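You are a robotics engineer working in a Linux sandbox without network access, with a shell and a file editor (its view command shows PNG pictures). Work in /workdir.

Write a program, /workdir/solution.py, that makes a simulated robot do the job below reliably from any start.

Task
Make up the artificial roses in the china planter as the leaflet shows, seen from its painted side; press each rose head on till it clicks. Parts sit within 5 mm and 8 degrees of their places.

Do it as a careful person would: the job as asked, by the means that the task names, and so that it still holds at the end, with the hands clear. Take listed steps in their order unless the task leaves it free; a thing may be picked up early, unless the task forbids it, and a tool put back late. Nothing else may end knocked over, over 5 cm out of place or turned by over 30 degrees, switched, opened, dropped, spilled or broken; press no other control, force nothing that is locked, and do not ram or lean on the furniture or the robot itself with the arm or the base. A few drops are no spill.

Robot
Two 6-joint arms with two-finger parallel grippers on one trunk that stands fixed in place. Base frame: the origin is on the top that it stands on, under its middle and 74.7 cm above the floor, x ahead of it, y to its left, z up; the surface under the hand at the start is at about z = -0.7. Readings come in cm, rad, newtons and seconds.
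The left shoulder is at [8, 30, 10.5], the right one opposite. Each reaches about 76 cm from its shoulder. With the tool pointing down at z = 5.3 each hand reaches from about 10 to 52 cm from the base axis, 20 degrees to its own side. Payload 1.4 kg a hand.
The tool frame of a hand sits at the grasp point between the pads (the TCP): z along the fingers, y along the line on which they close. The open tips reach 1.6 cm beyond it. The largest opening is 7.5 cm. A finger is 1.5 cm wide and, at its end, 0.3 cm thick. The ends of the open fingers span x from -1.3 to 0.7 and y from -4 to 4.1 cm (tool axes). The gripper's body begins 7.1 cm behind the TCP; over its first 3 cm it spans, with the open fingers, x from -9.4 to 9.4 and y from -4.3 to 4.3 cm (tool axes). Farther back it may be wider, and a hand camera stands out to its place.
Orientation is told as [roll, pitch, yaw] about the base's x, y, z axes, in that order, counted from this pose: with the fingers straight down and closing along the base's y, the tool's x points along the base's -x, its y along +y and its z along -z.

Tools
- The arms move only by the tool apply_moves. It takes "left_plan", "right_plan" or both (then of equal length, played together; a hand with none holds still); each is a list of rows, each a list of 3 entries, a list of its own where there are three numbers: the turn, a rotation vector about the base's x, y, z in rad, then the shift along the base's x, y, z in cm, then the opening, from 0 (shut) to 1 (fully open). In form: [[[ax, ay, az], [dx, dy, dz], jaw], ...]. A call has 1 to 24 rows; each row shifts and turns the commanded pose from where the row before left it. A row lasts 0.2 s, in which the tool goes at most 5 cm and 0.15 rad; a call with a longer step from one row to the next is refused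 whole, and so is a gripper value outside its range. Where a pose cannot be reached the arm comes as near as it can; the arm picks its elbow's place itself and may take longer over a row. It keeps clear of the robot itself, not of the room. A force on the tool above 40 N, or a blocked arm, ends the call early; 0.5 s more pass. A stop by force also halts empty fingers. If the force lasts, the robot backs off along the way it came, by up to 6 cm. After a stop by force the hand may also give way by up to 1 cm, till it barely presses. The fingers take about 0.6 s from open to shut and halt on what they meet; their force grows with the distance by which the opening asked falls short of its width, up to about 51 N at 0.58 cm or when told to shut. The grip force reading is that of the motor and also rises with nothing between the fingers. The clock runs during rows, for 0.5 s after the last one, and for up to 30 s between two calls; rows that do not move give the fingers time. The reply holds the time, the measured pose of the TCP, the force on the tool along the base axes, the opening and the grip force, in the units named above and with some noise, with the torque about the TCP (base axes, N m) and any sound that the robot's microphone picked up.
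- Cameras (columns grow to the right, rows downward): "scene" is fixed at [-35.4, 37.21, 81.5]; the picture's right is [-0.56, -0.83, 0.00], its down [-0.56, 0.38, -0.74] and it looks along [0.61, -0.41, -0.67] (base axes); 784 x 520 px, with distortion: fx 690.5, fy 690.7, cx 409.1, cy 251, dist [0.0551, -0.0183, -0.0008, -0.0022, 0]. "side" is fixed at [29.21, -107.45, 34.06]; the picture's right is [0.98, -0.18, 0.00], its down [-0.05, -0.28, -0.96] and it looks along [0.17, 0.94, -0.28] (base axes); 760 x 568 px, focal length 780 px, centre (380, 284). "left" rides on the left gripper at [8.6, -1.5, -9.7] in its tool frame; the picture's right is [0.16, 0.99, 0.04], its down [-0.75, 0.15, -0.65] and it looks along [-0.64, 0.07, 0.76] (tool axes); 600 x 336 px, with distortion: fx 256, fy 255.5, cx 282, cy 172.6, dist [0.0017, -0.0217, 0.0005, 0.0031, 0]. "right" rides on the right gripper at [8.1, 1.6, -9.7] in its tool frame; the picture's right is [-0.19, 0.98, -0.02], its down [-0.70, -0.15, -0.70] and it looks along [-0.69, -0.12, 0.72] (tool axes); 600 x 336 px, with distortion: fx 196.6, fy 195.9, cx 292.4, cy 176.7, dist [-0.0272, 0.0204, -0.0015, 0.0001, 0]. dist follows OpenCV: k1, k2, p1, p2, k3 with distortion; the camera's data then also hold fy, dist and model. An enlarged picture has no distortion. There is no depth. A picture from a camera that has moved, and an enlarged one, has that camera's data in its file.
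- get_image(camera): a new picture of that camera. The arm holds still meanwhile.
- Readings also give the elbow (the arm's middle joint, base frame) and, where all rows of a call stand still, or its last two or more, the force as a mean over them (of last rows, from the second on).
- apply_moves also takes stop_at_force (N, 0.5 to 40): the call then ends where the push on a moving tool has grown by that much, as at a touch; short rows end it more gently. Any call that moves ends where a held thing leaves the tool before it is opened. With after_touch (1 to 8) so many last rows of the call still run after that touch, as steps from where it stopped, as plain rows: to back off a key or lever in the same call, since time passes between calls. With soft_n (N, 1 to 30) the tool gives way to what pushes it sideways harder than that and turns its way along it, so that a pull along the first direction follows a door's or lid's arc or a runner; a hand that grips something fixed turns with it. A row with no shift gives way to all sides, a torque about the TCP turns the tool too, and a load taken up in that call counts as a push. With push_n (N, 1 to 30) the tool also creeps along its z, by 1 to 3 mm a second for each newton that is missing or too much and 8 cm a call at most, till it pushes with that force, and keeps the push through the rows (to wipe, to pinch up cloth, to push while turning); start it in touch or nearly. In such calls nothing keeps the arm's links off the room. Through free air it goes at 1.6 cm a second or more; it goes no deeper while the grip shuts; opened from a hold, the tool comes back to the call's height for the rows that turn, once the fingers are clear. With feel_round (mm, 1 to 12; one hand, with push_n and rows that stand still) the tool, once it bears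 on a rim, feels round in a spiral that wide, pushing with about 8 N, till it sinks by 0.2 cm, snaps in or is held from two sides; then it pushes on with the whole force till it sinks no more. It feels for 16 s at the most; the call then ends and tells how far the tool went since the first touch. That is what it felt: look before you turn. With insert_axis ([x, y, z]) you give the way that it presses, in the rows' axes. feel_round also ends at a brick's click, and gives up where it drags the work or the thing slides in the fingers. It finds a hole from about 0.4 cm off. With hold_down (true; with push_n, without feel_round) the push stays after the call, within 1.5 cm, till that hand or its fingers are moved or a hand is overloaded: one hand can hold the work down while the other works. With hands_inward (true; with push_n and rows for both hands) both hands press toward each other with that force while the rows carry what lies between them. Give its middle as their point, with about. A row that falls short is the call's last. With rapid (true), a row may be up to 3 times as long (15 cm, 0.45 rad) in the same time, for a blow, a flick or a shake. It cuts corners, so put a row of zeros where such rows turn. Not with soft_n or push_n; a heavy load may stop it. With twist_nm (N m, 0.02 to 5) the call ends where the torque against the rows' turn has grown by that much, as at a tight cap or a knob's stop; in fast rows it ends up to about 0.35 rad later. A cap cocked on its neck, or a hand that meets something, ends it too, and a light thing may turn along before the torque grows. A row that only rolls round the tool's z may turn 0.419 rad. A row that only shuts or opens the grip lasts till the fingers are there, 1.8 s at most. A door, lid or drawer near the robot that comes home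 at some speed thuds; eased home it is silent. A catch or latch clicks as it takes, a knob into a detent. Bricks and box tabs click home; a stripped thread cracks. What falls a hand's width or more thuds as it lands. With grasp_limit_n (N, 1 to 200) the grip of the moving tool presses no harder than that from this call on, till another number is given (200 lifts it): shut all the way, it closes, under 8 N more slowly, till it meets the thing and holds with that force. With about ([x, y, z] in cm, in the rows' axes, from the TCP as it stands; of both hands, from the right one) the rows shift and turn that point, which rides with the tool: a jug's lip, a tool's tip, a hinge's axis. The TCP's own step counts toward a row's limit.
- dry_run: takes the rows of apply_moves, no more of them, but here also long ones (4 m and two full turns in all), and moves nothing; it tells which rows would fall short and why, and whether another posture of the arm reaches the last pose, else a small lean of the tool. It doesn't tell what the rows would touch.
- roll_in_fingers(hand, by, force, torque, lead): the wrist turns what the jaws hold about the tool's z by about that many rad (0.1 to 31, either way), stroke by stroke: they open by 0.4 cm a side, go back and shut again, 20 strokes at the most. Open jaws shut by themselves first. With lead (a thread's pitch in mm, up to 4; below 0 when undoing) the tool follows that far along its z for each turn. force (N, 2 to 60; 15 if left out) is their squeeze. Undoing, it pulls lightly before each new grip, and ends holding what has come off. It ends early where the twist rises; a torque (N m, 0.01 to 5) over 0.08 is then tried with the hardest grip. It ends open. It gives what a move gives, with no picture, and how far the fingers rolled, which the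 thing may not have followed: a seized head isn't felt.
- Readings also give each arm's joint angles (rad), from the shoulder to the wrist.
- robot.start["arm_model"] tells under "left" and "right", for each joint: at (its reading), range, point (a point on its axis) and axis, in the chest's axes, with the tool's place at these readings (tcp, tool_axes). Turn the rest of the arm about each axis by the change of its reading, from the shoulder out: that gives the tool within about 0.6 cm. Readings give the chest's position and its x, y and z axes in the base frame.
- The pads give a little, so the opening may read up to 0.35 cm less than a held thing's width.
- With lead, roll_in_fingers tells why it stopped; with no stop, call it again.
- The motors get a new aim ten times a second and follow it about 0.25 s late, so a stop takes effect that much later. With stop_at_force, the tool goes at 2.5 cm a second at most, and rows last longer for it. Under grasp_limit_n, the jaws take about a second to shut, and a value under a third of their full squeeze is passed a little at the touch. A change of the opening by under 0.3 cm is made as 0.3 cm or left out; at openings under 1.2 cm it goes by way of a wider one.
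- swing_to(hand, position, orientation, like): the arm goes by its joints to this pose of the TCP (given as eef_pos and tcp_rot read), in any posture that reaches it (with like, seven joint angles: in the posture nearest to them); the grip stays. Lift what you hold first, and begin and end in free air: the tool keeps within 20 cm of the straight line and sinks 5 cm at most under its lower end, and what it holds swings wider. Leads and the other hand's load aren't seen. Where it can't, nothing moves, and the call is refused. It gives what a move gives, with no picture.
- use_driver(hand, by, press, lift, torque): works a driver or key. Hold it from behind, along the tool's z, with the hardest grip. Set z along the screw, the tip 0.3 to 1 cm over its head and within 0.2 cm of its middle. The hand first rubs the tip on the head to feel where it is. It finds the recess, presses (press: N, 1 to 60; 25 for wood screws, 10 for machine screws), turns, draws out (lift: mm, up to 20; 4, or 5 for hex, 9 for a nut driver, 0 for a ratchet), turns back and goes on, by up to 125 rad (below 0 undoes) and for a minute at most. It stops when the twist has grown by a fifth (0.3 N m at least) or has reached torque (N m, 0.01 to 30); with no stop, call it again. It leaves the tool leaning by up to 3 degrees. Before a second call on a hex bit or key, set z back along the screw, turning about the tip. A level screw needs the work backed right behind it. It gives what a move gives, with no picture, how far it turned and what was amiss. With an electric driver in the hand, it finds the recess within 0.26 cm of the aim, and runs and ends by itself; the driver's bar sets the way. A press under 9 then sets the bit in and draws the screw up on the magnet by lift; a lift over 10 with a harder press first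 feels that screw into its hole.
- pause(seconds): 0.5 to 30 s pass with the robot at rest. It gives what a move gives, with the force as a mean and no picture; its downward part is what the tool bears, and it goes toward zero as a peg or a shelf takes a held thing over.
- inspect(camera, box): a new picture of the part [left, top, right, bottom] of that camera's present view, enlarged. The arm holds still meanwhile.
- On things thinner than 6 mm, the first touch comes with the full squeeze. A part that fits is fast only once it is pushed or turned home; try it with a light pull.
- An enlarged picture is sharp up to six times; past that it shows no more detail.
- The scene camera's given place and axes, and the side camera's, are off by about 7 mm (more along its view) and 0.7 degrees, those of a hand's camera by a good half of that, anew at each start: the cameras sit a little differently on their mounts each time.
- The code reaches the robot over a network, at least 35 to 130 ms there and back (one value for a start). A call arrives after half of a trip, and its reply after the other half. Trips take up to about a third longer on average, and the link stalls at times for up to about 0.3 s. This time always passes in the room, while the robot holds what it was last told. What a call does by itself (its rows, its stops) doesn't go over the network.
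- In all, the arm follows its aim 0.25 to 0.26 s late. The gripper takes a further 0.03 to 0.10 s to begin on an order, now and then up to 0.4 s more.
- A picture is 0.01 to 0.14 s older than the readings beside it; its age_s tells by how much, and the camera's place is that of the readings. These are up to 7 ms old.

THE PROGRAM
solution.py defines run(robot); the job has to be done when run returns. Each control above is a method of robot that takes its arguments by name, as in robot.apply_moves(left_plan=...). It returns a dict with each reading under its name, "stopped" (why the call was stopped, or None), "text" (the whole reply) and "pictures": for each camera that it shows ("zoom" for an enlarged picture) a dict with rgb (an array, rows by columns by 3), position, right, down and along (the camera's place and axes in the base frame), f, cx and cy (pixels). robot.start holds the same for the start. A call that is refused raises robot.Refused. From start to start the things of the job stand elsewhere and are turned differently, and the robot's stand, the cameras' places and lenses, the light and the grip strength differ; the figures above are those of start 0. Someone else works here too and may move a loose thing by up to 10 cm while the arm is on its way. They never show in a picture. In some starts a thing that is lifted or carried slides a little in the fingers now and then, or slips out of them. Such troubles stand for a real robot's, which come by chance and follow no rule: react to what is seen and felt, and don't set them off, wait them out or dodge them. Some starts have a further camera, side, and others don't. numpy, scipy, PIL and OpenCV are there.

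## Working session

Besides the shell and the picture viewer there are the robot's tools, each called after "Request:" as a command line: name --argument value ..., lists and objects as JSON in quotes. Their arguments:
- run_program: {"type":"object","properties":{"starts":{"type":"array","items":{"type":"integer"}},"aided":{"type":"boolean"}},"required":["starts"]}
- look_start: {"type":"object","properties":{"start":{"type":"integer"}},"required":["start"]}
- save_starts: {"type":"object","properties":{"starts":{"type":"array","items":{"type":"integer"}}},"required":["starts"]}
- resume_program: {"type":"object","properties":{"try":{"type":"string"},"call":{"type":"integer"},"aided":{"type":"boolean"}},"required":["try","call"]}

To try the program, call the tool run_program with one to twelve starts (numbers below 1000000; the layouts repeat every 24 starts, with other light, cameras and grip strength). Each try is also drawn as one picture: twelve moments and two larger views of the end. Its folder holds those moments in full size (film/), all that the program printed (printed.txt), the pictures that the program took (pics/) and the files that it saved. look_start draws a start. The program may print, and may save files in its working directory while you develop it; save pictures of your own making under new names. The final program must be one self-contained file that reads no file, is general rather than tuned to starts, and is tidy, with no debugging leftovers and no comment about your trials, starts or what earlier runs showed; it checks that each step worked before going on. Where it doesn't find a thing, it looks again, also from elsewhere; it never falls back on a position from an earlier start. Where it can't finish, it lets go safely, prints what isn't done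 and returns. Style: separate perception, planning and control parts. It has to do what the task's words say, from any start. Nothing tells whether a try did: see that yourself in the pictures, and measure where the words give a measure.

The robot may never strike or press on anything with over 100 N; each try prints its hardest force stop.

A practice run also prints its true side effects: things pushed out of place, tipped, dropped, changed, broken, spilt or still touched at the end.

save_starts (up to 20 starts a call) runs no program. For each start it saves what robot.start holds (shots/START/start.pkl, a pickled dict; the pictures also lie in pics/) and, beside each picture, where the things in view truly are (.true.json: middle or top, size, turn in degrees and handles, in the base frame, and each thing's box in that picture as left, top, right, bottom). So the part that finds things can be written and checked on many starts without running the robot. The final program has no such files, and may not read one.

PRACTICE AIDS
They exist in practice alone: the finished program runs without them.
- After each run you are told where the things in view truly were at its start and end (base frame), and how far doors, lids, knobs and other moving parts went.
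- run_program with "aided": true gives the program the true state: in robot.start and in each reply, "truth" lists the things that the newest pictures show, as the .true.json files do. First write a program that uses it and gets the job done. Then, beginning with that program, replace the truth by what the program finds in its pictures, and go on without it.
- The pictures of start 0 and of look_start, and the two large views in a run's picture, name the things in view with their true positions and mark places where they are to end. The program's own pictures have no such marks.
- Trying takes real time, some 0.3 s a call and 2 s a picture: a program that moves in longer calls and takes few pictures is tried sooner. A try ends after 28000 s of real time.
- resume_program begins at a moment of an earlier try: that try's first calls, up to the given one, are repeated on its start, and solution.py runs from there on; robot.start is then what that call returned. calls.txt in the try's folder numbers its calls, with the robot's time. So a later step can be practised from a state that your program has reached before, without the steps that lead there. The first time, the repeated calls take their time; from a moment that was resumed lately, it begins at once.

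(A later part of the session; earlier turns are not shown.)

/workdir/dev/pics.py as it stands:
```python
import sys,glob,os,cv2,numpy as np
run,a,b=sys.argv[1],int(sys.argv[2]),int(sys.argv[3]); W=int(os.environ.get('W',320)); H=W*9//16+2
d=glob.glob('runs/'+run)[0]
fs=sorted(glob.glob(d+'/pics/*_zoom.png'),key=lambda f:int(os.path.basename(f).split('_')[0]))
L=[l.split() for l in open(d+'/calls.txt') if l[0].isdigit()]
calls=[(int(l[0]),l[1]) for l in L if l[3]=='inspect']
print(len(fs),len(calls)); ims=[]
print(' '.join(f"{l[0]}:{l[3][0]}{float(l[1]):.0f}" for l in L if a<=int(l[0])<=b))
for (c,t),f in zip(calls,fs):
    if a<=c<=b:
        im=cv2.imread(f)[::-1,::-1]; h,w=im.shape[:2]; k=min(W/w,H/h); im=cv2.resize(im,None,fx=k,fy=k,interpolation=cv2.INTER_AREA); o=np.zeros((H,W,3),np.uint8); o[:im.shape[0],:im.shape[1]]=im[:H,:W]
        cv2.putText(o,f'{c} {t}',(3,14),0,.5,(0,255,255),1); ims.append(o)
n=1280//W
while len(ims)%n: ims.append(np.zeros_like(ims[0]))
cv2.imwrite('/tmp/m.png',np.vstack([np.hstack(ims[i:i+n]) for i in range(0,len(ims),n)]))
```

View /workdir/runs/069_start281/film.png

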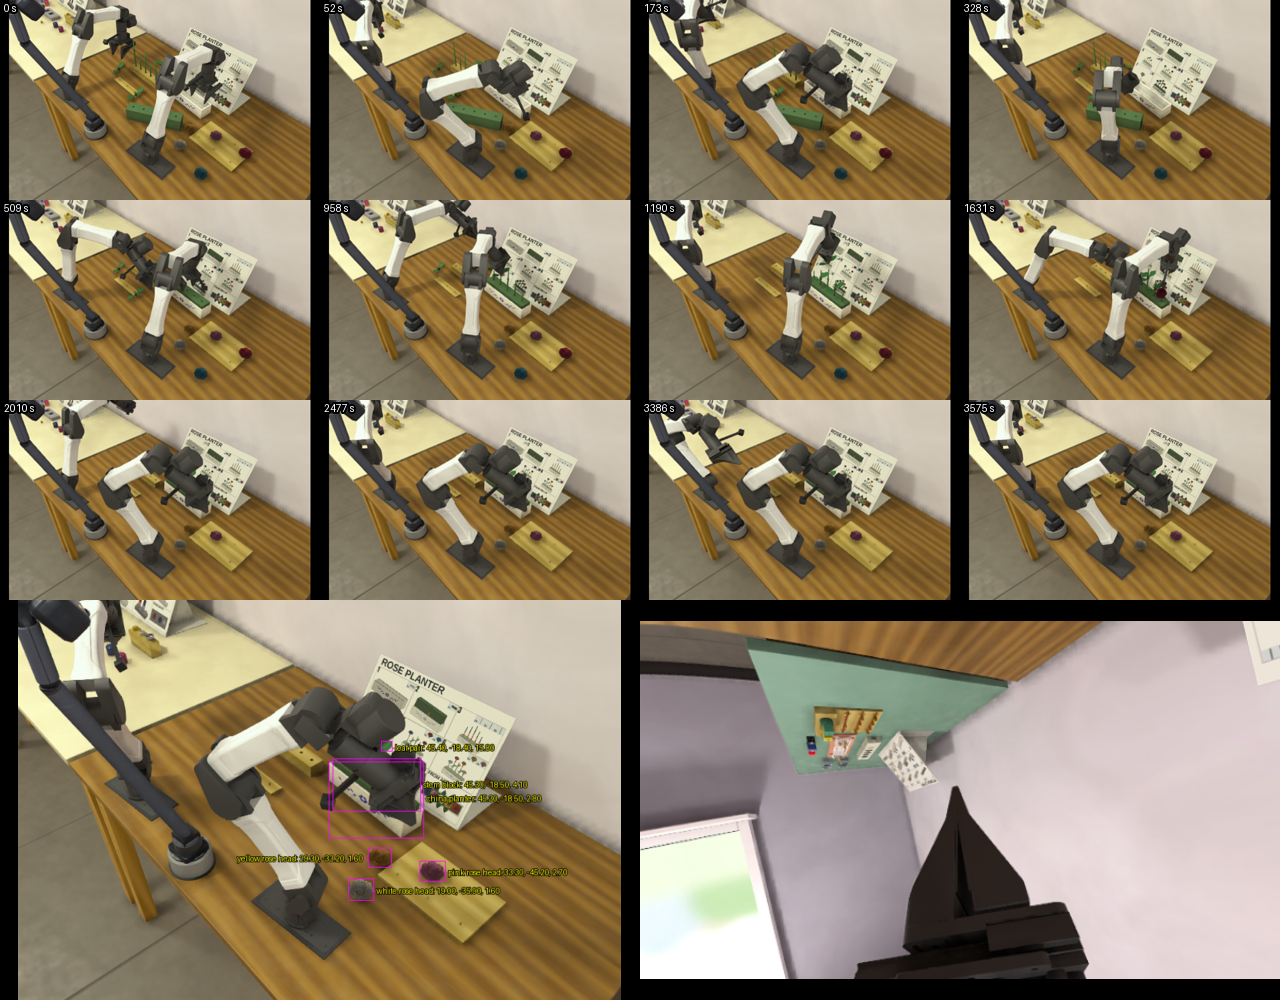

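```bash
cd /workdir; cat src/75_skills.py
```

```text
class Fitter:
    """The hand work: takes parts, sets them down, and puts them into their places."""

    GAP = 0.45          # height over its base at which a part is lined up

    def __init__(self, station, inspector):
        self.station, self.inspector = station, inspector

    def take(self, part, grasp, look=True):
        """Closes a hand on a part, as a rule after a last look at it."""
        if not np.isfinite(grasp.merit):
            raise Trouble(f"no hand can get at the {part.name}")
        station, arm, handling = self.station, grasp.arm, HANDLING[part.kind]
        note("take", part.name, grasp.merit, arm.hand, "tilt", np.arccos(-grasp.tool[2, 2]), grasp.tool[:3, 3], part.foot, None if grasp.spot is None else grasp.spot[:3, 3])
        if not station.other(arm).held:
            station.park(station.other(arm))
        station.move(arm, arm.chain.solve(backed(part.pose @ grasp.tool, handling.hover))[0])
        arm.set_opening(opening_for(part))
        if look:
            self.inspector.confirm(arm, part)
        tool = part.pose @ grasp.tool
        for share in (0.7, 0.3):
            arm.glide(backed(tool, share * handling.hover))
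            arm.settle(backed(tool, share * handling.hover)[:3, 3], across=0.2, height=0.4, tries=2)
        arm.settle(tool[:3, 3], across=0.1)
        arrived = length((arm.pose - tool)[:3, 3]) < 0.5
        if arrived:
            arm.close_on(part)
        note("  grip", (arm.pose - tool)[:3, 3], arm.width, arm.force, arm.squeeze)
        if not (arrived and arm.grips(part)):
            arm.failures.append(tool)
            raise Trouble(f"the fingers {'missed' if arrived else 'did not get to'} the {part.name}")
        closing = arm.pose[:3, 1]
        part.pose = shifted(tool @ inverse(grasp.tool), closing * (closing @ (arm.pose - tool)[:3, 3]))
        arm.hold(part)

    def lift(self, arm, height):
        """Raises a held part as far as the arm reaches. It is wiggled if it jams, and let go if that does not help."""
        part = arm.held
        for target in shifted(arm.pose, np.linspace(0, height, 2 + int(abs(height) / 2.5))[1:, None] * UP):
            if height > 0 and arm.chain.solve(target)[1] > -0.04:
                arm.glide(target)
                for radius in (1.2, 1.8):
                    if (target - arm.pose)[2, 3] > 1.3:
                        note("  wiggle", (arm.pose - target)[:3, 3], arm.force)
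                        arm.wiggle(radius)
                if (target - arm.pose)[2, 3] > 1.3:
                    arm.reset_aim()
                    self.let_go(arm, part)
                    raise Trouble(f"the {part.name} did not come up")

    def let_go(self, arm, part):
        """Opens the fingers and draws them back."""
        least = arm.width + 0.8 if arm.held else arm.jaw * FULL_OPENING
        arm.release()
        arm.set_opening(max(min(opening_for(part, RELEASE), arm.width + 2.4), least), rows=4)
        start = arm.pose
        for share in (0.4, 0.8):
            target = backed(start, share * HANDLING[part.kind].hover)
            if arm.chain.solve(target)[1] > -0.03:
                arm.glide(target)

    def carry(self, arm, routes, base=None):
        """Takes the held part to the start of the easiest of some routes. Gives that route's number."""
        station, part, tools = self.station, arm.held, routes @ inverse(arm.grip)
        space = station.space(arm, opening_for(part, RELEASE), [base], alone=True)
        q = arm.chain.solve(tools)[0]
        merit = place_comfort(space, part, routes, inverse(arm.grip)) - travel(q[:, 0], arm.joints) / 300
        best = int(merit.argmax())
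        note("  carry", merit[best], q[best, -1])
        if not np.isfinite(merit[best]):
            raise Trouble(f"the {part.name} cannot be placed as it is held")
        station.park(station.other(arm))
        station.move(arm, q[best, 0])
        arm.reserved = [q[best, -1], arm.chain.solve(backed(tools[best, -1], HANDLING[part.kind].hover))[0]]
        return best

    def set_down(self, arm, spot):
        """Leaves the held part on the table, in that pose or one that looks the same."""
        part = arm.held
        spots = (spot @ HANDLING[part.kind].spins)[:, None]
        spot = spots[self.carry(arm, shifted(spots, np.outer([4.0, 0.0], UP))), 0]
        arm.glide(shifted(spot, 1.5 * UP) @ inverse(arm.grip))
        for height in (0.9, 0.45, 0.1, -0.15):
            arm.settle(spot[:3, 3] + height * UP, arm.grip[:3, 3], 0.3, 0.1, 2)
            if part.foot[2] > spot[2, 3] + height + 0.25:
                break
        self.let_go(arm, part)
        if part.kind == "block":
            part.pose = toppled(part)

    def hand_over(self, grasp):
        """Holds a part out, and takes it with the other hand."""
        giver, part = grasp.arm, grasp.arm.held
        self.station.move(giver, giver.chain.solve(grasp.spot @ grasp.tool)[0])
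        if self.inspector.examine(part):
            giver.hold(part)
        self.take(part, grasp.taker)
        self.let_go(giver, part)

    def lower_block(self, arm, step):
        for _ in range(3):
            choice, before = self.carry(arm, step.routes(), step.base), step.base.foot - step.part.foot
            self.inspector.watch(arm, step)
            if length(step.base.foot - step.part.foot - before) < 2:
                break
        block, route = step.part, step.routes()[choice]
        corners = block.scale * block.shape.corners
        corner = apply(arm.grip, corners[apply(route[1], corners)[:, 2].argmin()])
        dip, *rest = route[1:] @ inverse(arm.grip)
        arm.glide(shifted(dip, 1.8 * UP))
        for height in (1.4, 0.0):
            arm.settle(apply(dip, corner) + height * UP, corner, 0.15, 0.2, 4)
        note("  dip", apply(arm.pose, corner) - apply(dip, corner), arm.force)
        if (apply(arm.pose, corner) - apply(dip, corner))[2] > 0.45:
            raise Trouble("the block's corner met the planter's rim")
        for tool in rest:
            arm.glide(tool)
            arm.settle(apply(tool, corner), corner, 0.5, 0.3, 1)
            note("  block", (arm.pose - tool)[:3, 3], arm.force)
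        for _ in range(5):
            if arm.force[2] > 6 or step.sunk > step.depth - 0.5:
                break
            arm.slide(-0.6 * UP, 0.3)
            note("  down", step.depth - step.sunk, arm.force)
        if step.sunk < step.depth - 1.6:
            raise Trouble("the block stuck in the planter")

    def line_up(self, arm, step):
        """Holds the part just over its base, in line with it."""
        for _ in range(4):
            goal = step.lined_up(-self.GAP)
            askew = length(rot_log((inverse(goal) @ step.part.pose)[:3, :3]))
            if askew > 0.3:
                raise Trouble(f"the {step.part.name} has turned in the fingers")
            if askew > 0.05 or length(goal[:3, 3] - step.part.foot) > 1:
                arm.glide(shifted(goal, 0.6 * UP) @ inverse(arm.grip))
            arm.settle(goal[:3, 3], arm.grip[:3, 3], 0.07)
            if not self.inspector.measure(arm, step):
                raise Trouble(f"the {step.part.name} was lost from sight")
            if step.offset < 0.15 and step.sunk < -0.1:
                return
        if step.offset > 0.6:
            raise Trouble(f"the {step.part.name} could not be brought over the {step.base.name}")

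    def enter(self, arm, step):
        """Tries the part's foot lightly on its base till it goes in, lining it up anew each time."""
        for _ in range(7):
            self.line_up(arm, step)
            foot, axis = arm.grip[:3, 3], step.base.axis
            arm.settle(step.mouth + 0.27 * axis, foot, 0.04, 0.12, 4)
            for depth in (0.3, 0.6):
                note("  enter", (step.part.foot - step.mouth + step.sunk * axis)[:2], step.sunk)
                arm.nudge(step.mouth - depth * axis - step.part.foot, foot)
                if step.sunk < depth - 0.24:
                    break
            else:
                return
            note("  MISS", step.sunk, step.offset, arm.force)
            arm.nudge((step.sunk + self.GAP) * axis, foot)
        raise Trouble(f"the {step.part.name} did not find the {step.base.name}")

    def sink(self, arm, step):
        """Lowers a stem or a leaf along its base's axis, in steps that each have to be reached."""
        for depth in np.linspace(step.sunk, step.depth - 0.12, 2 + int(abs(step.depth - step.sunk)))[1:]:
            inside = min(depth / 2, step.part.shape.bulk[0])
            arm.settle(step.mouth - (depth - inside) * step.base.axis, apply(arm.grip, UP * inside), 0.12, 0.2, 3)
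            note("  sink", depth, step.sunk, step.offset, arm.force)
            if step.sunk < depth - 0.3:
                break
        if step.sunk < 2.0:
            raise Trouble(f"the {step.part.name} stuck on the {step.base.name}")
        if self.inspector.measure(arm, step) and step.offset > 0.6:
            raise Trouble(f"the {step.part.name} went past the {step.base.name}")

    def straighten(self, arm, step):
        """Stands a stem plumb in its hole, by the part that is on it.

        A rose that has clicked tilts with it, and is taken a little past plumb to bring the stem's foot back too.
        """
        stem, plumb, pivot, sunk = step.base, self.station.plumb, step.pivot, step.sunk
        stem.pose = turned(stem.pose, rot_between(stem.axis, plumb), pivot if self.station.leans(stem) else stem.top)
        target = step.mouth - sunk * plumb
        if step.clicked:
            back = target - step.part.foot
            target = target + 0.35 * back / max(1.0, length(back) / 0.5)
            arm.set_opening(0.0, LIGHT_GRIP, 2)
            arm.glide(turned(arm.pose, rot_between(unit(step.part.foot - pivot), unit(target - pivot)), pivot))
            note("  back", back)
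        arm.settle(target, arm.grip[:3, 3], 0.08, 0.15, 3)
        note("  straight", step.part.foot - target, step.sunk, arm.force)

    def press(self, arm, step):
        """Presses a rose on, a little harder each time, till it clicks."""
        push, link = arm.presser(arm.grip[:3, 3]), self.station.link
        for force in np.arange(4.0, HARDEST_PRESS + 1, 3.5):
            if link.clicked or step.sunk > step.depth + 0.8:
                break
            push(force, grasp_limit_n=float(np.clip(1.5 * force, HANDLING["rose"].force, 45)))
            note("  press", force, step.sunk, step.offset, arm.force, link.sounds)
        for share in (0.4, 0.0):
            push(share * force)
        step.clicked = link.clicked
        if not step.clicked:
            raise Trouble(f"the {step.part.name} did not click")

    def set_right(self, step, angle):
        """Takes a stem by its rose, turns it by as much of an angle as the arm can, and stands it plumb."""
        step.part.pose = step.seat
        planner = GraspPlanner(self.station, step)
        while (grasp := planner.turning(angle)).merit < CRAMPED and abs(angle) > 0.25:
            angle *= 0.6
        self.take(step.part, grasp, look=False)
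        arm, start, pivot = grasp.arm, grasp.arm.pose, step.part.foot
        for share in np.linspace(0, 1, 1 + math.ceil((abs(angle) - 0.05) / 0.25))[1:]:
            arm.glide(turned(start, rot_z(share * angle), pivot))
        self.straighten(arm, step)
        self.let_go(arm, step.part)

    def place(self, arm, step):
        """Puts the held part into its place, and lets go of it."""
        kind = step.part.kind
        if kind == "block":
            self.lower_block(arm, step)
        elif step.engaged:
            arm.glide(step.lined_up(step.sunk - 0.1) @ inverse(arm.grip))
        else:
            self.carry(arm, step.routes(), step.base)
            self.inspector.watch(arm, step)
            self.enter(arm, step)
        if kind == "rose":
            self.straighten(arm, step)
            self.press(arm, step)
        elif kind != "block":
            self.sink(arm, step)
        if step.base.kind == "stem":
            self.straighten(arm, step)
        self.let_go(arm, step.part)


class Job:
    """Takes the leaflet's steps in their order, checks each, and puts right what went wrong."""

    ATTEMPTS, REVIEWS = 12, 8
    TRIES_PER_GRASP = {"block": 1, "stem": 4, "leaf": 2, "rose": 2}

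    def __init__(self, robot):
        self.station, self.steps = Station(robot), []
        self.inspector = self.fitter = self.busy_with = None

    @property
    def holder(self):
        return next((arm for arm in self.station.arms if arm.held), None)

    def step_of(self, part):
        return next(step for step in self.steps if step.part is part)

    def prepare(self):
        station = self.station
        station.rise()
        leaflet = LeafletReader(station)
        leaflet.calibrate(7)
        self.inspector = Inspector(station, leaflet)
        self.fitter = Fitter(station, self.inspector)
        leaflet.calibrate(4)
        self.inspector.take_stock()
        self.steps = plan_steps(station.parts, leaflet.colours())

    def assemble(self):
        for step in self.steps:
            if not step.done:
                self.take_step(step)

    def find_askew(self):
        """The steps of those roses whose stem leans or whose leaf has turned, each with that turn."""
        leaves = {step.base: step for step in self.steps if step.part.kind == "leaf"}
        for step in self.steps:
            if step.part.kind == "rose":
                leans = self.inspector.leans(step)
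                twist = self.inspector.twist(leaves[step.base]) if step.base in leaves else 0.0
                if leans or abs(twist) > 0.09:
                    yield step, twist

    def review(self):
        """Looks at the stems once more, since pressing a rose on may turn or tilt them, and sets them right."""
        for rounds_left in range(self.REVIEWS, -1, -1):
            askew = list(self.find_askew())
            if not askew:
                return
            for step, twist in askew:
                if not rounds_left:
                    raise Trouble(f"the stem of the {step.part.name} stays a little askew")
                try:
                    self.fitter.set_right(step, -twist)
                except SETBACKS as raised:
                    note("TROUBLE", raised)
                    self.clear_hands(step.part)

    def take_step(self, step):
        """Tries a step till its part is seen to sit in its place."""
        trouble, failures, self.busy_with, self.station.link.sounds = None, 0, step.part, ""
        for _ in range(self.ATTEMPTS):
            try:
                if trouble:
                    self.recover(step, failures)
                trouble = None
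                if self.holder or not step.seated:
                    self.attempt(step)
                if step.seated:
                    step.done = True
                    return
            except SETBACKS as raised:
                note("TROUBLE", raised)
                trouble, failures = raised, failures + 1
            finally:
                for arm in self.station.arms:
                    arm.reserved = []
        raise trouble or Trouble(f"the {step.part.name} would not stay in its place")

    def attempt(self, step):
        """Puts the step's part in its place, or at least where it is better to be had."""
        arm = self.holder or self.fetch(step)
        if arm:
            self.fitter.place(arm, step)
            self.inspector.check(step)

    def fetch(self, step):
        """Takes the step's part and gives the arm that holds it, or None if a part had to be moved first."""
        station, part = self.station, step.part
        later = self.steps[self.steps.index(step):]
        for k, other in enumerate(later):
            if k and other.part.kind in ("leaf", "rose") and part.kind != "block":
                grasp = GraspPlanner(station, other, [each.preview() for each in later[:k]]).clearing()
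                if grasp:
                    return self.relay(other.part, grasp)
        grasp = GraspPlanner(station, step).choose()
        for twin in [other.part for other in later[1:] if other.part.name == part.name and not step.engaged]:
            part.pose, twin.pose = twin.pose, part.pose
            other = GraspPlanner(station, step).direct()
            if other.merit > grasp.merit:
                grasp = other
            else:
                part.pose, twin.pose = twin.pose, part.pose
        if grasp.spot is not None:
            return self.relay(part, grasp)
        self.busy_with = part
        self.fitter.take(part, grasp)
        if part.kind == "block":
            station.bare_spots += list(part.at(grid(HOLES[1:4], [0], [0])))
        if part.kind == "block" or not step.engaged:
            self.fitter.lift(grasp.arm, HANDLING[part.kind].lift + step.sunk * step.engaged)
        return grasp.arm

    def relay(self, part, grasp):
        """Moves a part to a better spot on the table, or into the other hand. Gives the arm that can go on with it."""
        self.busy_with = part
        self.fitter.take(part, grasp)
        self.fitter.lift(grasp.arm, HANDLING[part.kind].lift)
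        if grasp.taker is None:
            self.fitter.set_down(grasp.arm, grasp.spot)
        else:
            self.fitter.hand_over(grasp)
            if grasp.taker.merit > -4:
                return grasp.taker.arm
            self.put_away(grasp.taker.arm)
        self.inspector.locate(part)
        return None

    def clear_hands(self, part):
        """Draws back a hand that is empty in a tight spot, or that holds a rose which has clicked."""
        for arm in self.station.arms:
            arm.reset_aim()
            wedged = not arm.held and self.station.space(arm).clearance(arm.joints)[0] < 0.5
            if wedged or (arm.held and self.step_of(part).clicked):
                self.fitter.let_go(arm, part)

    def recover(self, step, failures):
        """Gets the hands clear after trouble, and looks where things are."""
        step.clicked = step.part.kind == "rose" and self.station.link.clicked
        self.clear_hands(self.busy_with)
        station, arm, part = self.station, self.holder, self.busy_with
        if arm:
            self.fitter.lift(arm, 3.5 + (step.sunk if step.offset < 3 else station.floor + 1.5 - part.foot[2]))
            if failures % self.TRIES_PER_GRASP[part.kind] == 0 or part is not step.part or part.axis[2] < 0.5:
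                self.put_away(arm)
        if step.base.kind == "stem":
            step.base.pose = self.step_of(step.base).seat
        if not self.holder:
            self.inspector.retrace(self.step_of(part))
        if failures % 2 == 0 or part.kind == "block":
            self.inspector.track(step.planter, [each.part for each in self.steps if each.done])

    def put_away(self, arm):
        """Sets the held part down on a free spot."""
        planner = GraspPlanner(self.station, self.step_of(arm.held))
        self.fitter.set_down(arm, planner.parking(arm, inverse(arm.grip)))

    def finish(self):
        """Puts down what is held, takes the hands clear, and tells what is left undone."""
        for arm in sorted(self.station.arms, key=lambda arm: not arm.held) * 2:
            try:
                if arm.held:
                    self.put_away(arm)
                self.station.park(arm)
            except SETBACKS as trouble:
                print(f"While clearing away: {trouble}")
        for step in self.steps:
            if not step.done:
                print(f"Not done: the {step.part.name} is not in its place")


def run(robot):
    job = Job(robot)
    try:
        job.prepare()
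        job.assemble()
        job.review()
    except SETBACKS as trouble:
        print(f"The roses are not made up: {trouble}")
    job.finish()
```

```bash
cd /workdir; W=256 python3 dev/pics.py 069_start281 1040 1255
```

```text
999 999
1040:a1595 1041:i1595 1042:i1595 1043:a1597 1044:i1598 1045:a1601 1046:a1602 1047:a1603 1048:a1604 1049:a1605 1050:a1606 1051:a1607 1052:i1607 1053:i1607 1054:a1609 1055:a1610 1056:a1611 1057:a1612 1058:a1613 1059:a1614 1060:a1614 1061:i1615 1062:i1615 1063:a1616 1064:a1617 1065:a1618 1066:a1619 1067:a1620 1068:a1621 1069:a1622 1070:a1624 1071:a1626 1072:a1627 1073:i1627 1074:i1628 1075:a1631 1076:i1631 1077:a1636 1078:i1637 1079:a1638 1080:i1639 1081:a1642 1082:i1642 1083:a1648 1084:a1648 1085:a1652 1086:a1656 1087:i1656 1088:a1662 1089:a1663 1090:i1663 1091:a1668 1092:a1670 1093:a1674 1094:i1674 1095:i1675 1096:a1677 1097:i1677 1098:a1682 1099:i1682 1100:i1682 1101:a1684 1102:i1685 1103:i1685 1104:a1688 1105:a1692 1106:i1692 1107:a1698 1108:a1699 1109:i1700 1110:a1706 1111:a1707 1112:a1711 1113:a1715 1114:i1715 1115:i1715 1116:a1718 1117:i1718 1118:i1718 1119:a1722 1120:i1722 1121:i1722 1122:i1722 1123:a1725 1124:i1725 1125:i1725 1126:a1728 1127:i1728 1128:i1728 1129:i1728 1130:i1728 1131:a1734 1132:a1735 1133:i1736 1134:i1736 1135:i1736 1136:a1738 1137:i1738 1138:i1738 1139:a1742 1140:i1743 1141:i1743 1142:i1743 1143:a1748 1144:a1752 1145:i1752 1146:i1752 1147:a1755 1148:a1759 1149:i1759 1150:i1759 1151:a1761 1152:i1761 1153:i1762 1154:i1762 1155:i1762 1156:a1767 1157:a1768 1158:i1768 1159:i1769 1160:a1773 1161:i1774 1162:i1774 1163:i1774 1164:i1774 1165:a1779 1166:i1780 1167:i1780 1168:i1780 1169:a1785 1170:a1786 1171:a1792 1172:i1792 1173:a1796 1174:i1797 1175:a1800 1176:i1800 1177:a1803 1178:i1803 1179:a1807 1180:a1812 1181:i1812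 1182:i1812 1183:a1814 1184:i1814 1185:i1814 1186:a1817 1187:i1817 1188:i1818 1189:i1818 1190:a1823 1191:a1824 1192:i1824 1193:i1825 1194:i1825 1195:a1827 1196:i1827 1197:i1828 1198:a1832 1199:i1832 1200:i1832 1201:a1837 1202:i1837 1203:i1837 1204:a1841 1205:a1844 1206:i1845 1207:i1845 1208:i1845 1209:a1847 1210:i1847 1211:i1847 1212:i1847 1213:i1847 1214:a1853 1215:a1855 1216:i1855 1217:i1855 1218:a1857 1219:i1857 1220:i1857 1221:i1858 1222:a1860 1223:i1860 1224:i1860 1225:a1866 1226:a1868 1227:i1868 1228:i1868 1229:i1868 1230:i1868 1231:a1871 1232:i1871 1233:i1871 1234:i1871 1235:i1872 1236:a1877 1237:a1879 1238:a1885 1239:i1885 1240:a1888 1241:i1888 1242:a1893 1243:i1893 1244:a1899 1245:i1899 1246:a1902 1247:i1902 1248:a1906 1249:i1906 1250:s1908 1251:s1909 1252:a1912 1253:i1912 1254:a1915 1255:i1915
```

View /tmp/m.png

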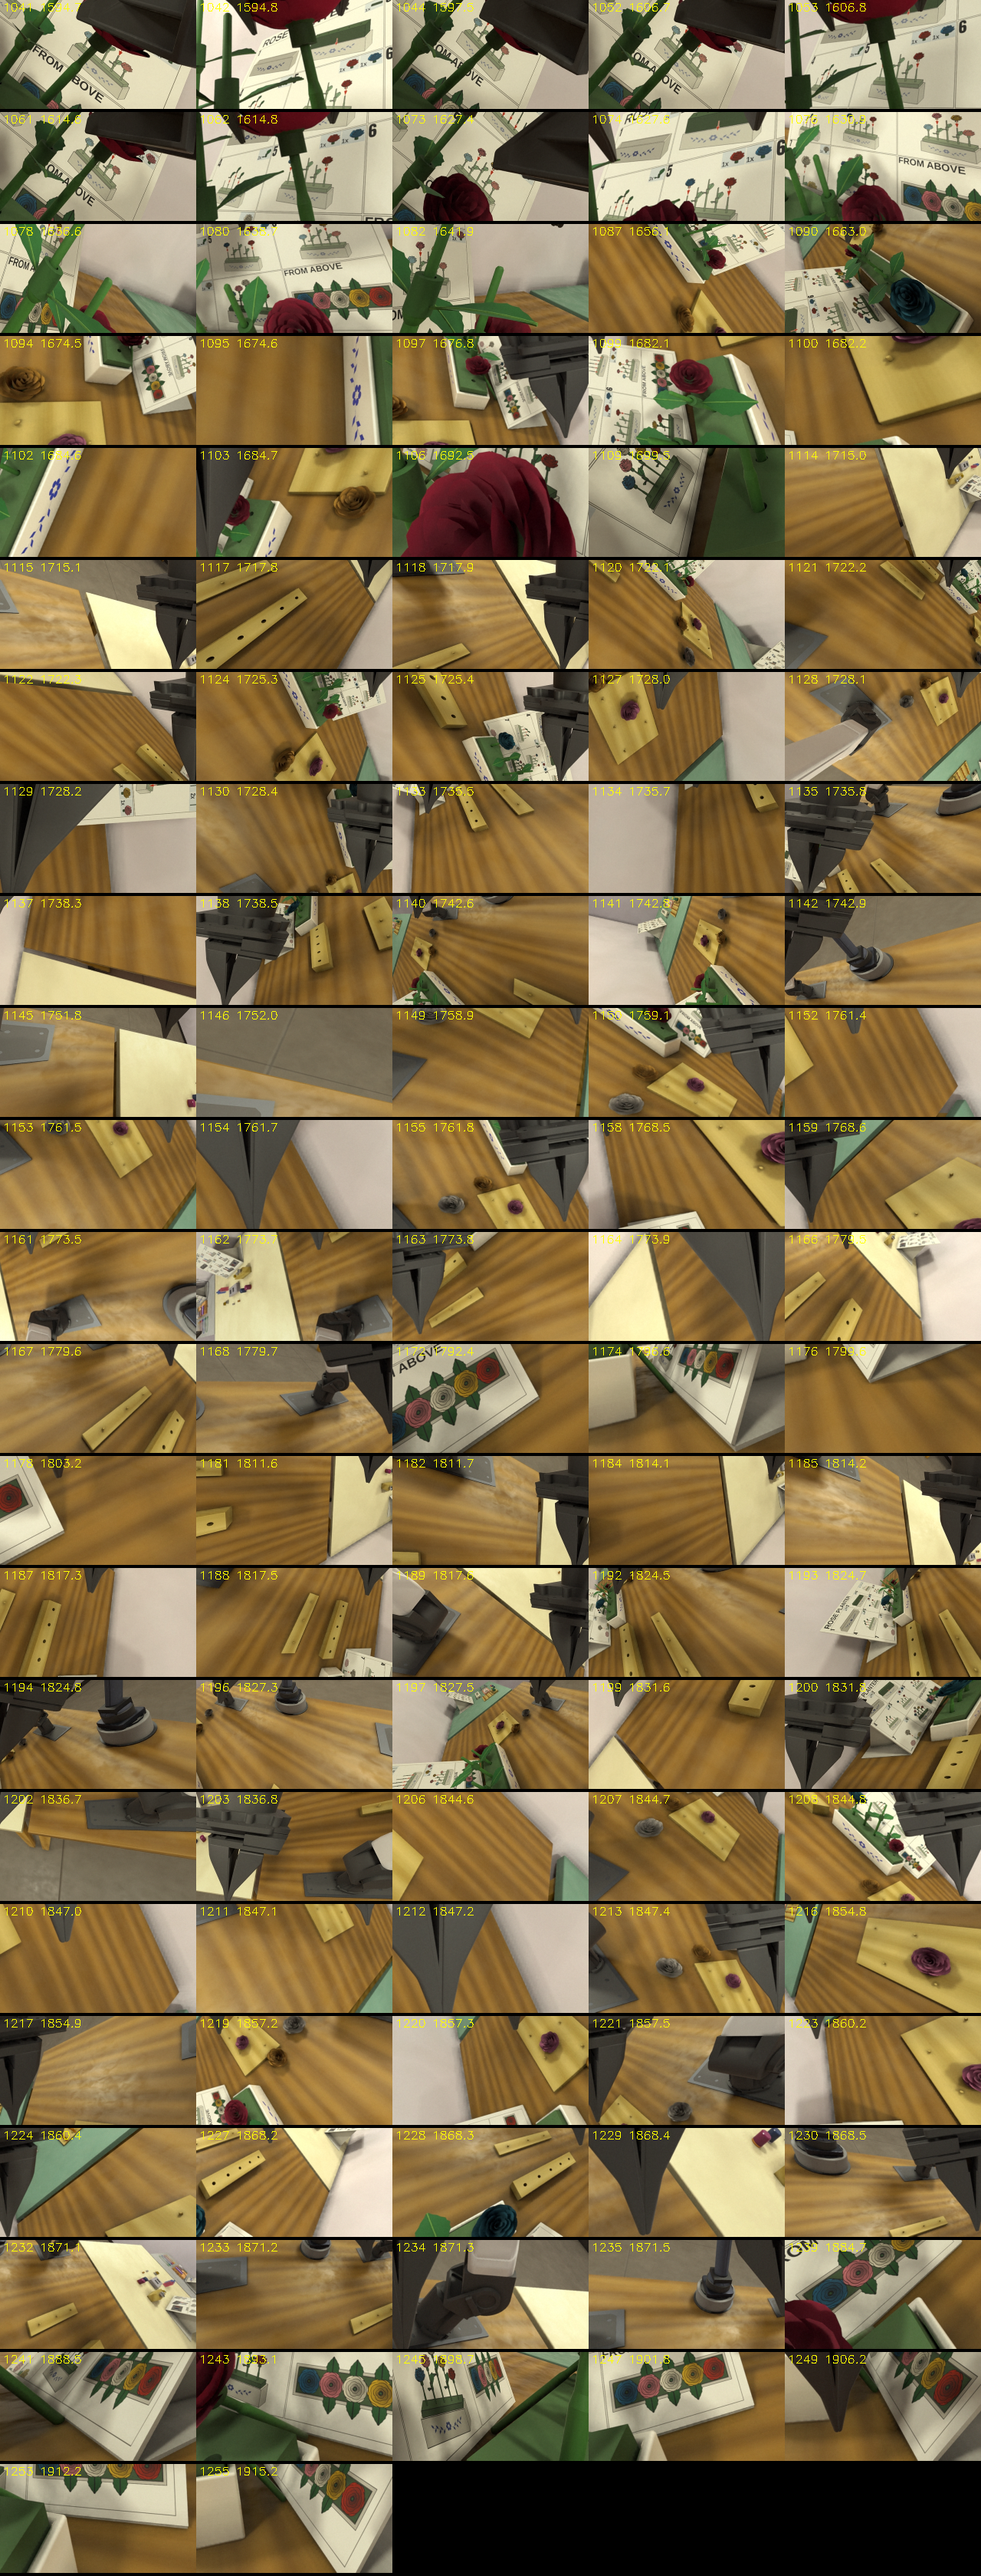

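```bash
cd /workdir; W=420 python3 dev/pics.py 069_start281 1005 1098
```

```text
999 999
1005:a1528 1006:i1528 1007:a1532 1008:i1532 1009:a1535 1010:i1536 1011:a1543 1012:a1545 1013:i1545 1014:a1547 1015:a1548 1016:a1550 1017:a1551 1018:a1551 1019:a1554 1020:a1556 1021:a1557 1022:a1563 1023:a1565 1024:i1565 1025:a1571 1026:a1572 1027:i1572 1028:a1575 1029:a1577 1030:i1577 1031:i1577 1032:a1583 1033:i1583 1034:a1588 1035:a1589 1036:a1590 1037:a1592 1038:a1593 1039:a1594 1040:a1595 1041:i1595 1042:i1595 1043:a1597 1044:i1598 1045:a1601 1046:a1602 1047:a1603 1048:a1604 1049:a1605 1050:a1606 1051:a1607 1052:i1607 1053:i1607 1054:a1609 1055:a1610 1056:a1611 1057:a1612 1058:a1613 1059:a1614 1060:a1614 1061:i1615 1062:i1615 1063:a1616 1064:a1617 1065:a1618 1066:a1619 1067:a1620 1068:a1621 1069:a1622 1070:a1624 1071:a1626 1072:a1627 1073:i1627 1074:i1628 1075:a1631 1076:i1631 1077:a1636 1078:i1637 1079:a1638 1080:i1639 1081:a1642 1082:i1642 1083:a1648 1084:a1648 1085:a1652 1086:a1656 1087:i1656 1088:a1662 1089:a1663 1090:i1663 1091:a1668 1092:a1670 1093:a1674 1094:i1674 1095:i1675 1096:a1677 1097:i1677 1098:a1682
```

View /tmp/m.png

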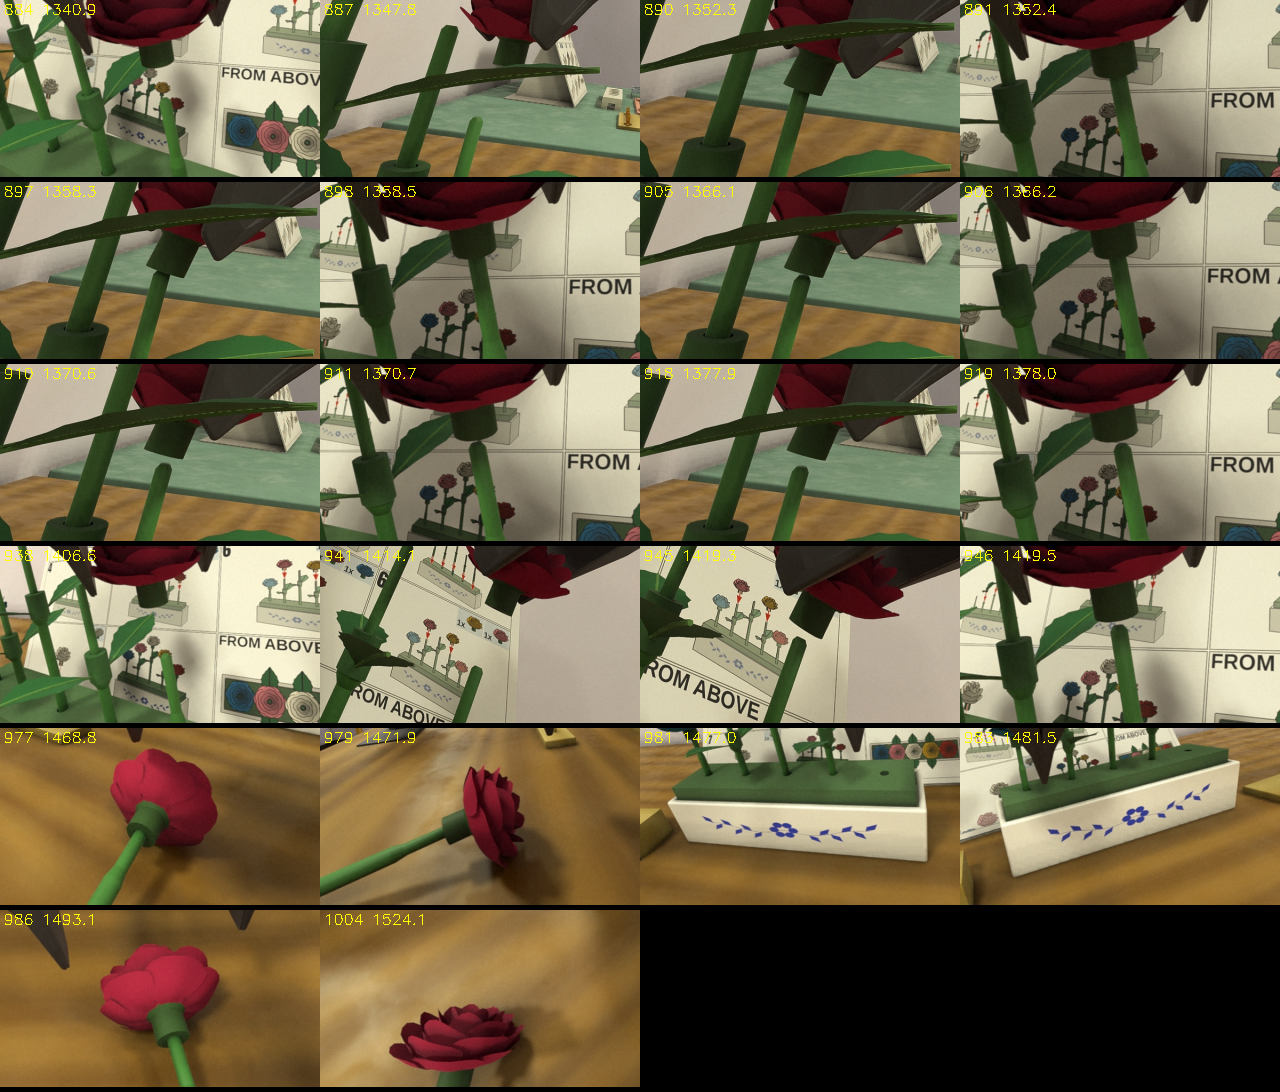

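```bash
cd /workdir; W=320 python3 dev/pics.py 069_start281 880 1004
```

```text
999 999
880:a1332 881:a1334 882:a1336 883:a1341 884:i1341 885:a1346 886:a1348 887:i1348 888:a1351 889:a1352 890:i1352 891:i1352 892:a1354 893:a1356 894:a1356 895:a1357 896:a1358 897:i1358 898:i1358 899:a1360 900:a1362 901:a1362 902:a1363 903:a1365 904:a1366 905:i1366 906:i1366 907:a1368 908:a1370 909:a1370 910:i1371 911:i1371 912:a1373 913:a1374 914:a1375 915:a1376 916:a1377 917:a1378 918:i1378 919:i1378 920:a1379 921:a1380 922:a1381 923:a1382 924:a1384 925:a1385 926:a1387 927:a1388 928:a1390 929:a1391 930:a1393 931:s1394 932:s1395 933:a1396 934:a1398 935:a1404 936:a1405 937:a1406 938:i1407 939:a1412 940:a1414 941:i1414 942:a1417 943:a1418 944:a1419 945:i1419 946:i1420 947:a1421 948:a1422 949:a1423 950:a1424 951:a1425 952:a1426 953:a1428 954:a1429 955:a1430 956:a1432 957:a1433 958:a1435 959:a1437 960:s1438 961:s1439 962:a1440 963:a1442 964:a1448 965:a1449 966:a1454 967:a1456 968:a1457 969:a1458 970:a1459 971:a1460 972:a1461 973:a1463 974:a1464 975:a1466 976:a1469 977:i1469 978:a1472 979:i1472 980:a1477 981:i1477 982:a1481 983:i1482 984:a1491 985:a1493 986:i1493 987:a1495 988:a1496 989:a1498 990:a1500 991:a1502 992:a1504 993:a1509 994:a1511 995:a1513 996:a1514 997:a1514 998:a1516 999:a1516 1000:a1518 1001:a1520 1002:a1521 1003:a1524 1004:i1524
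```

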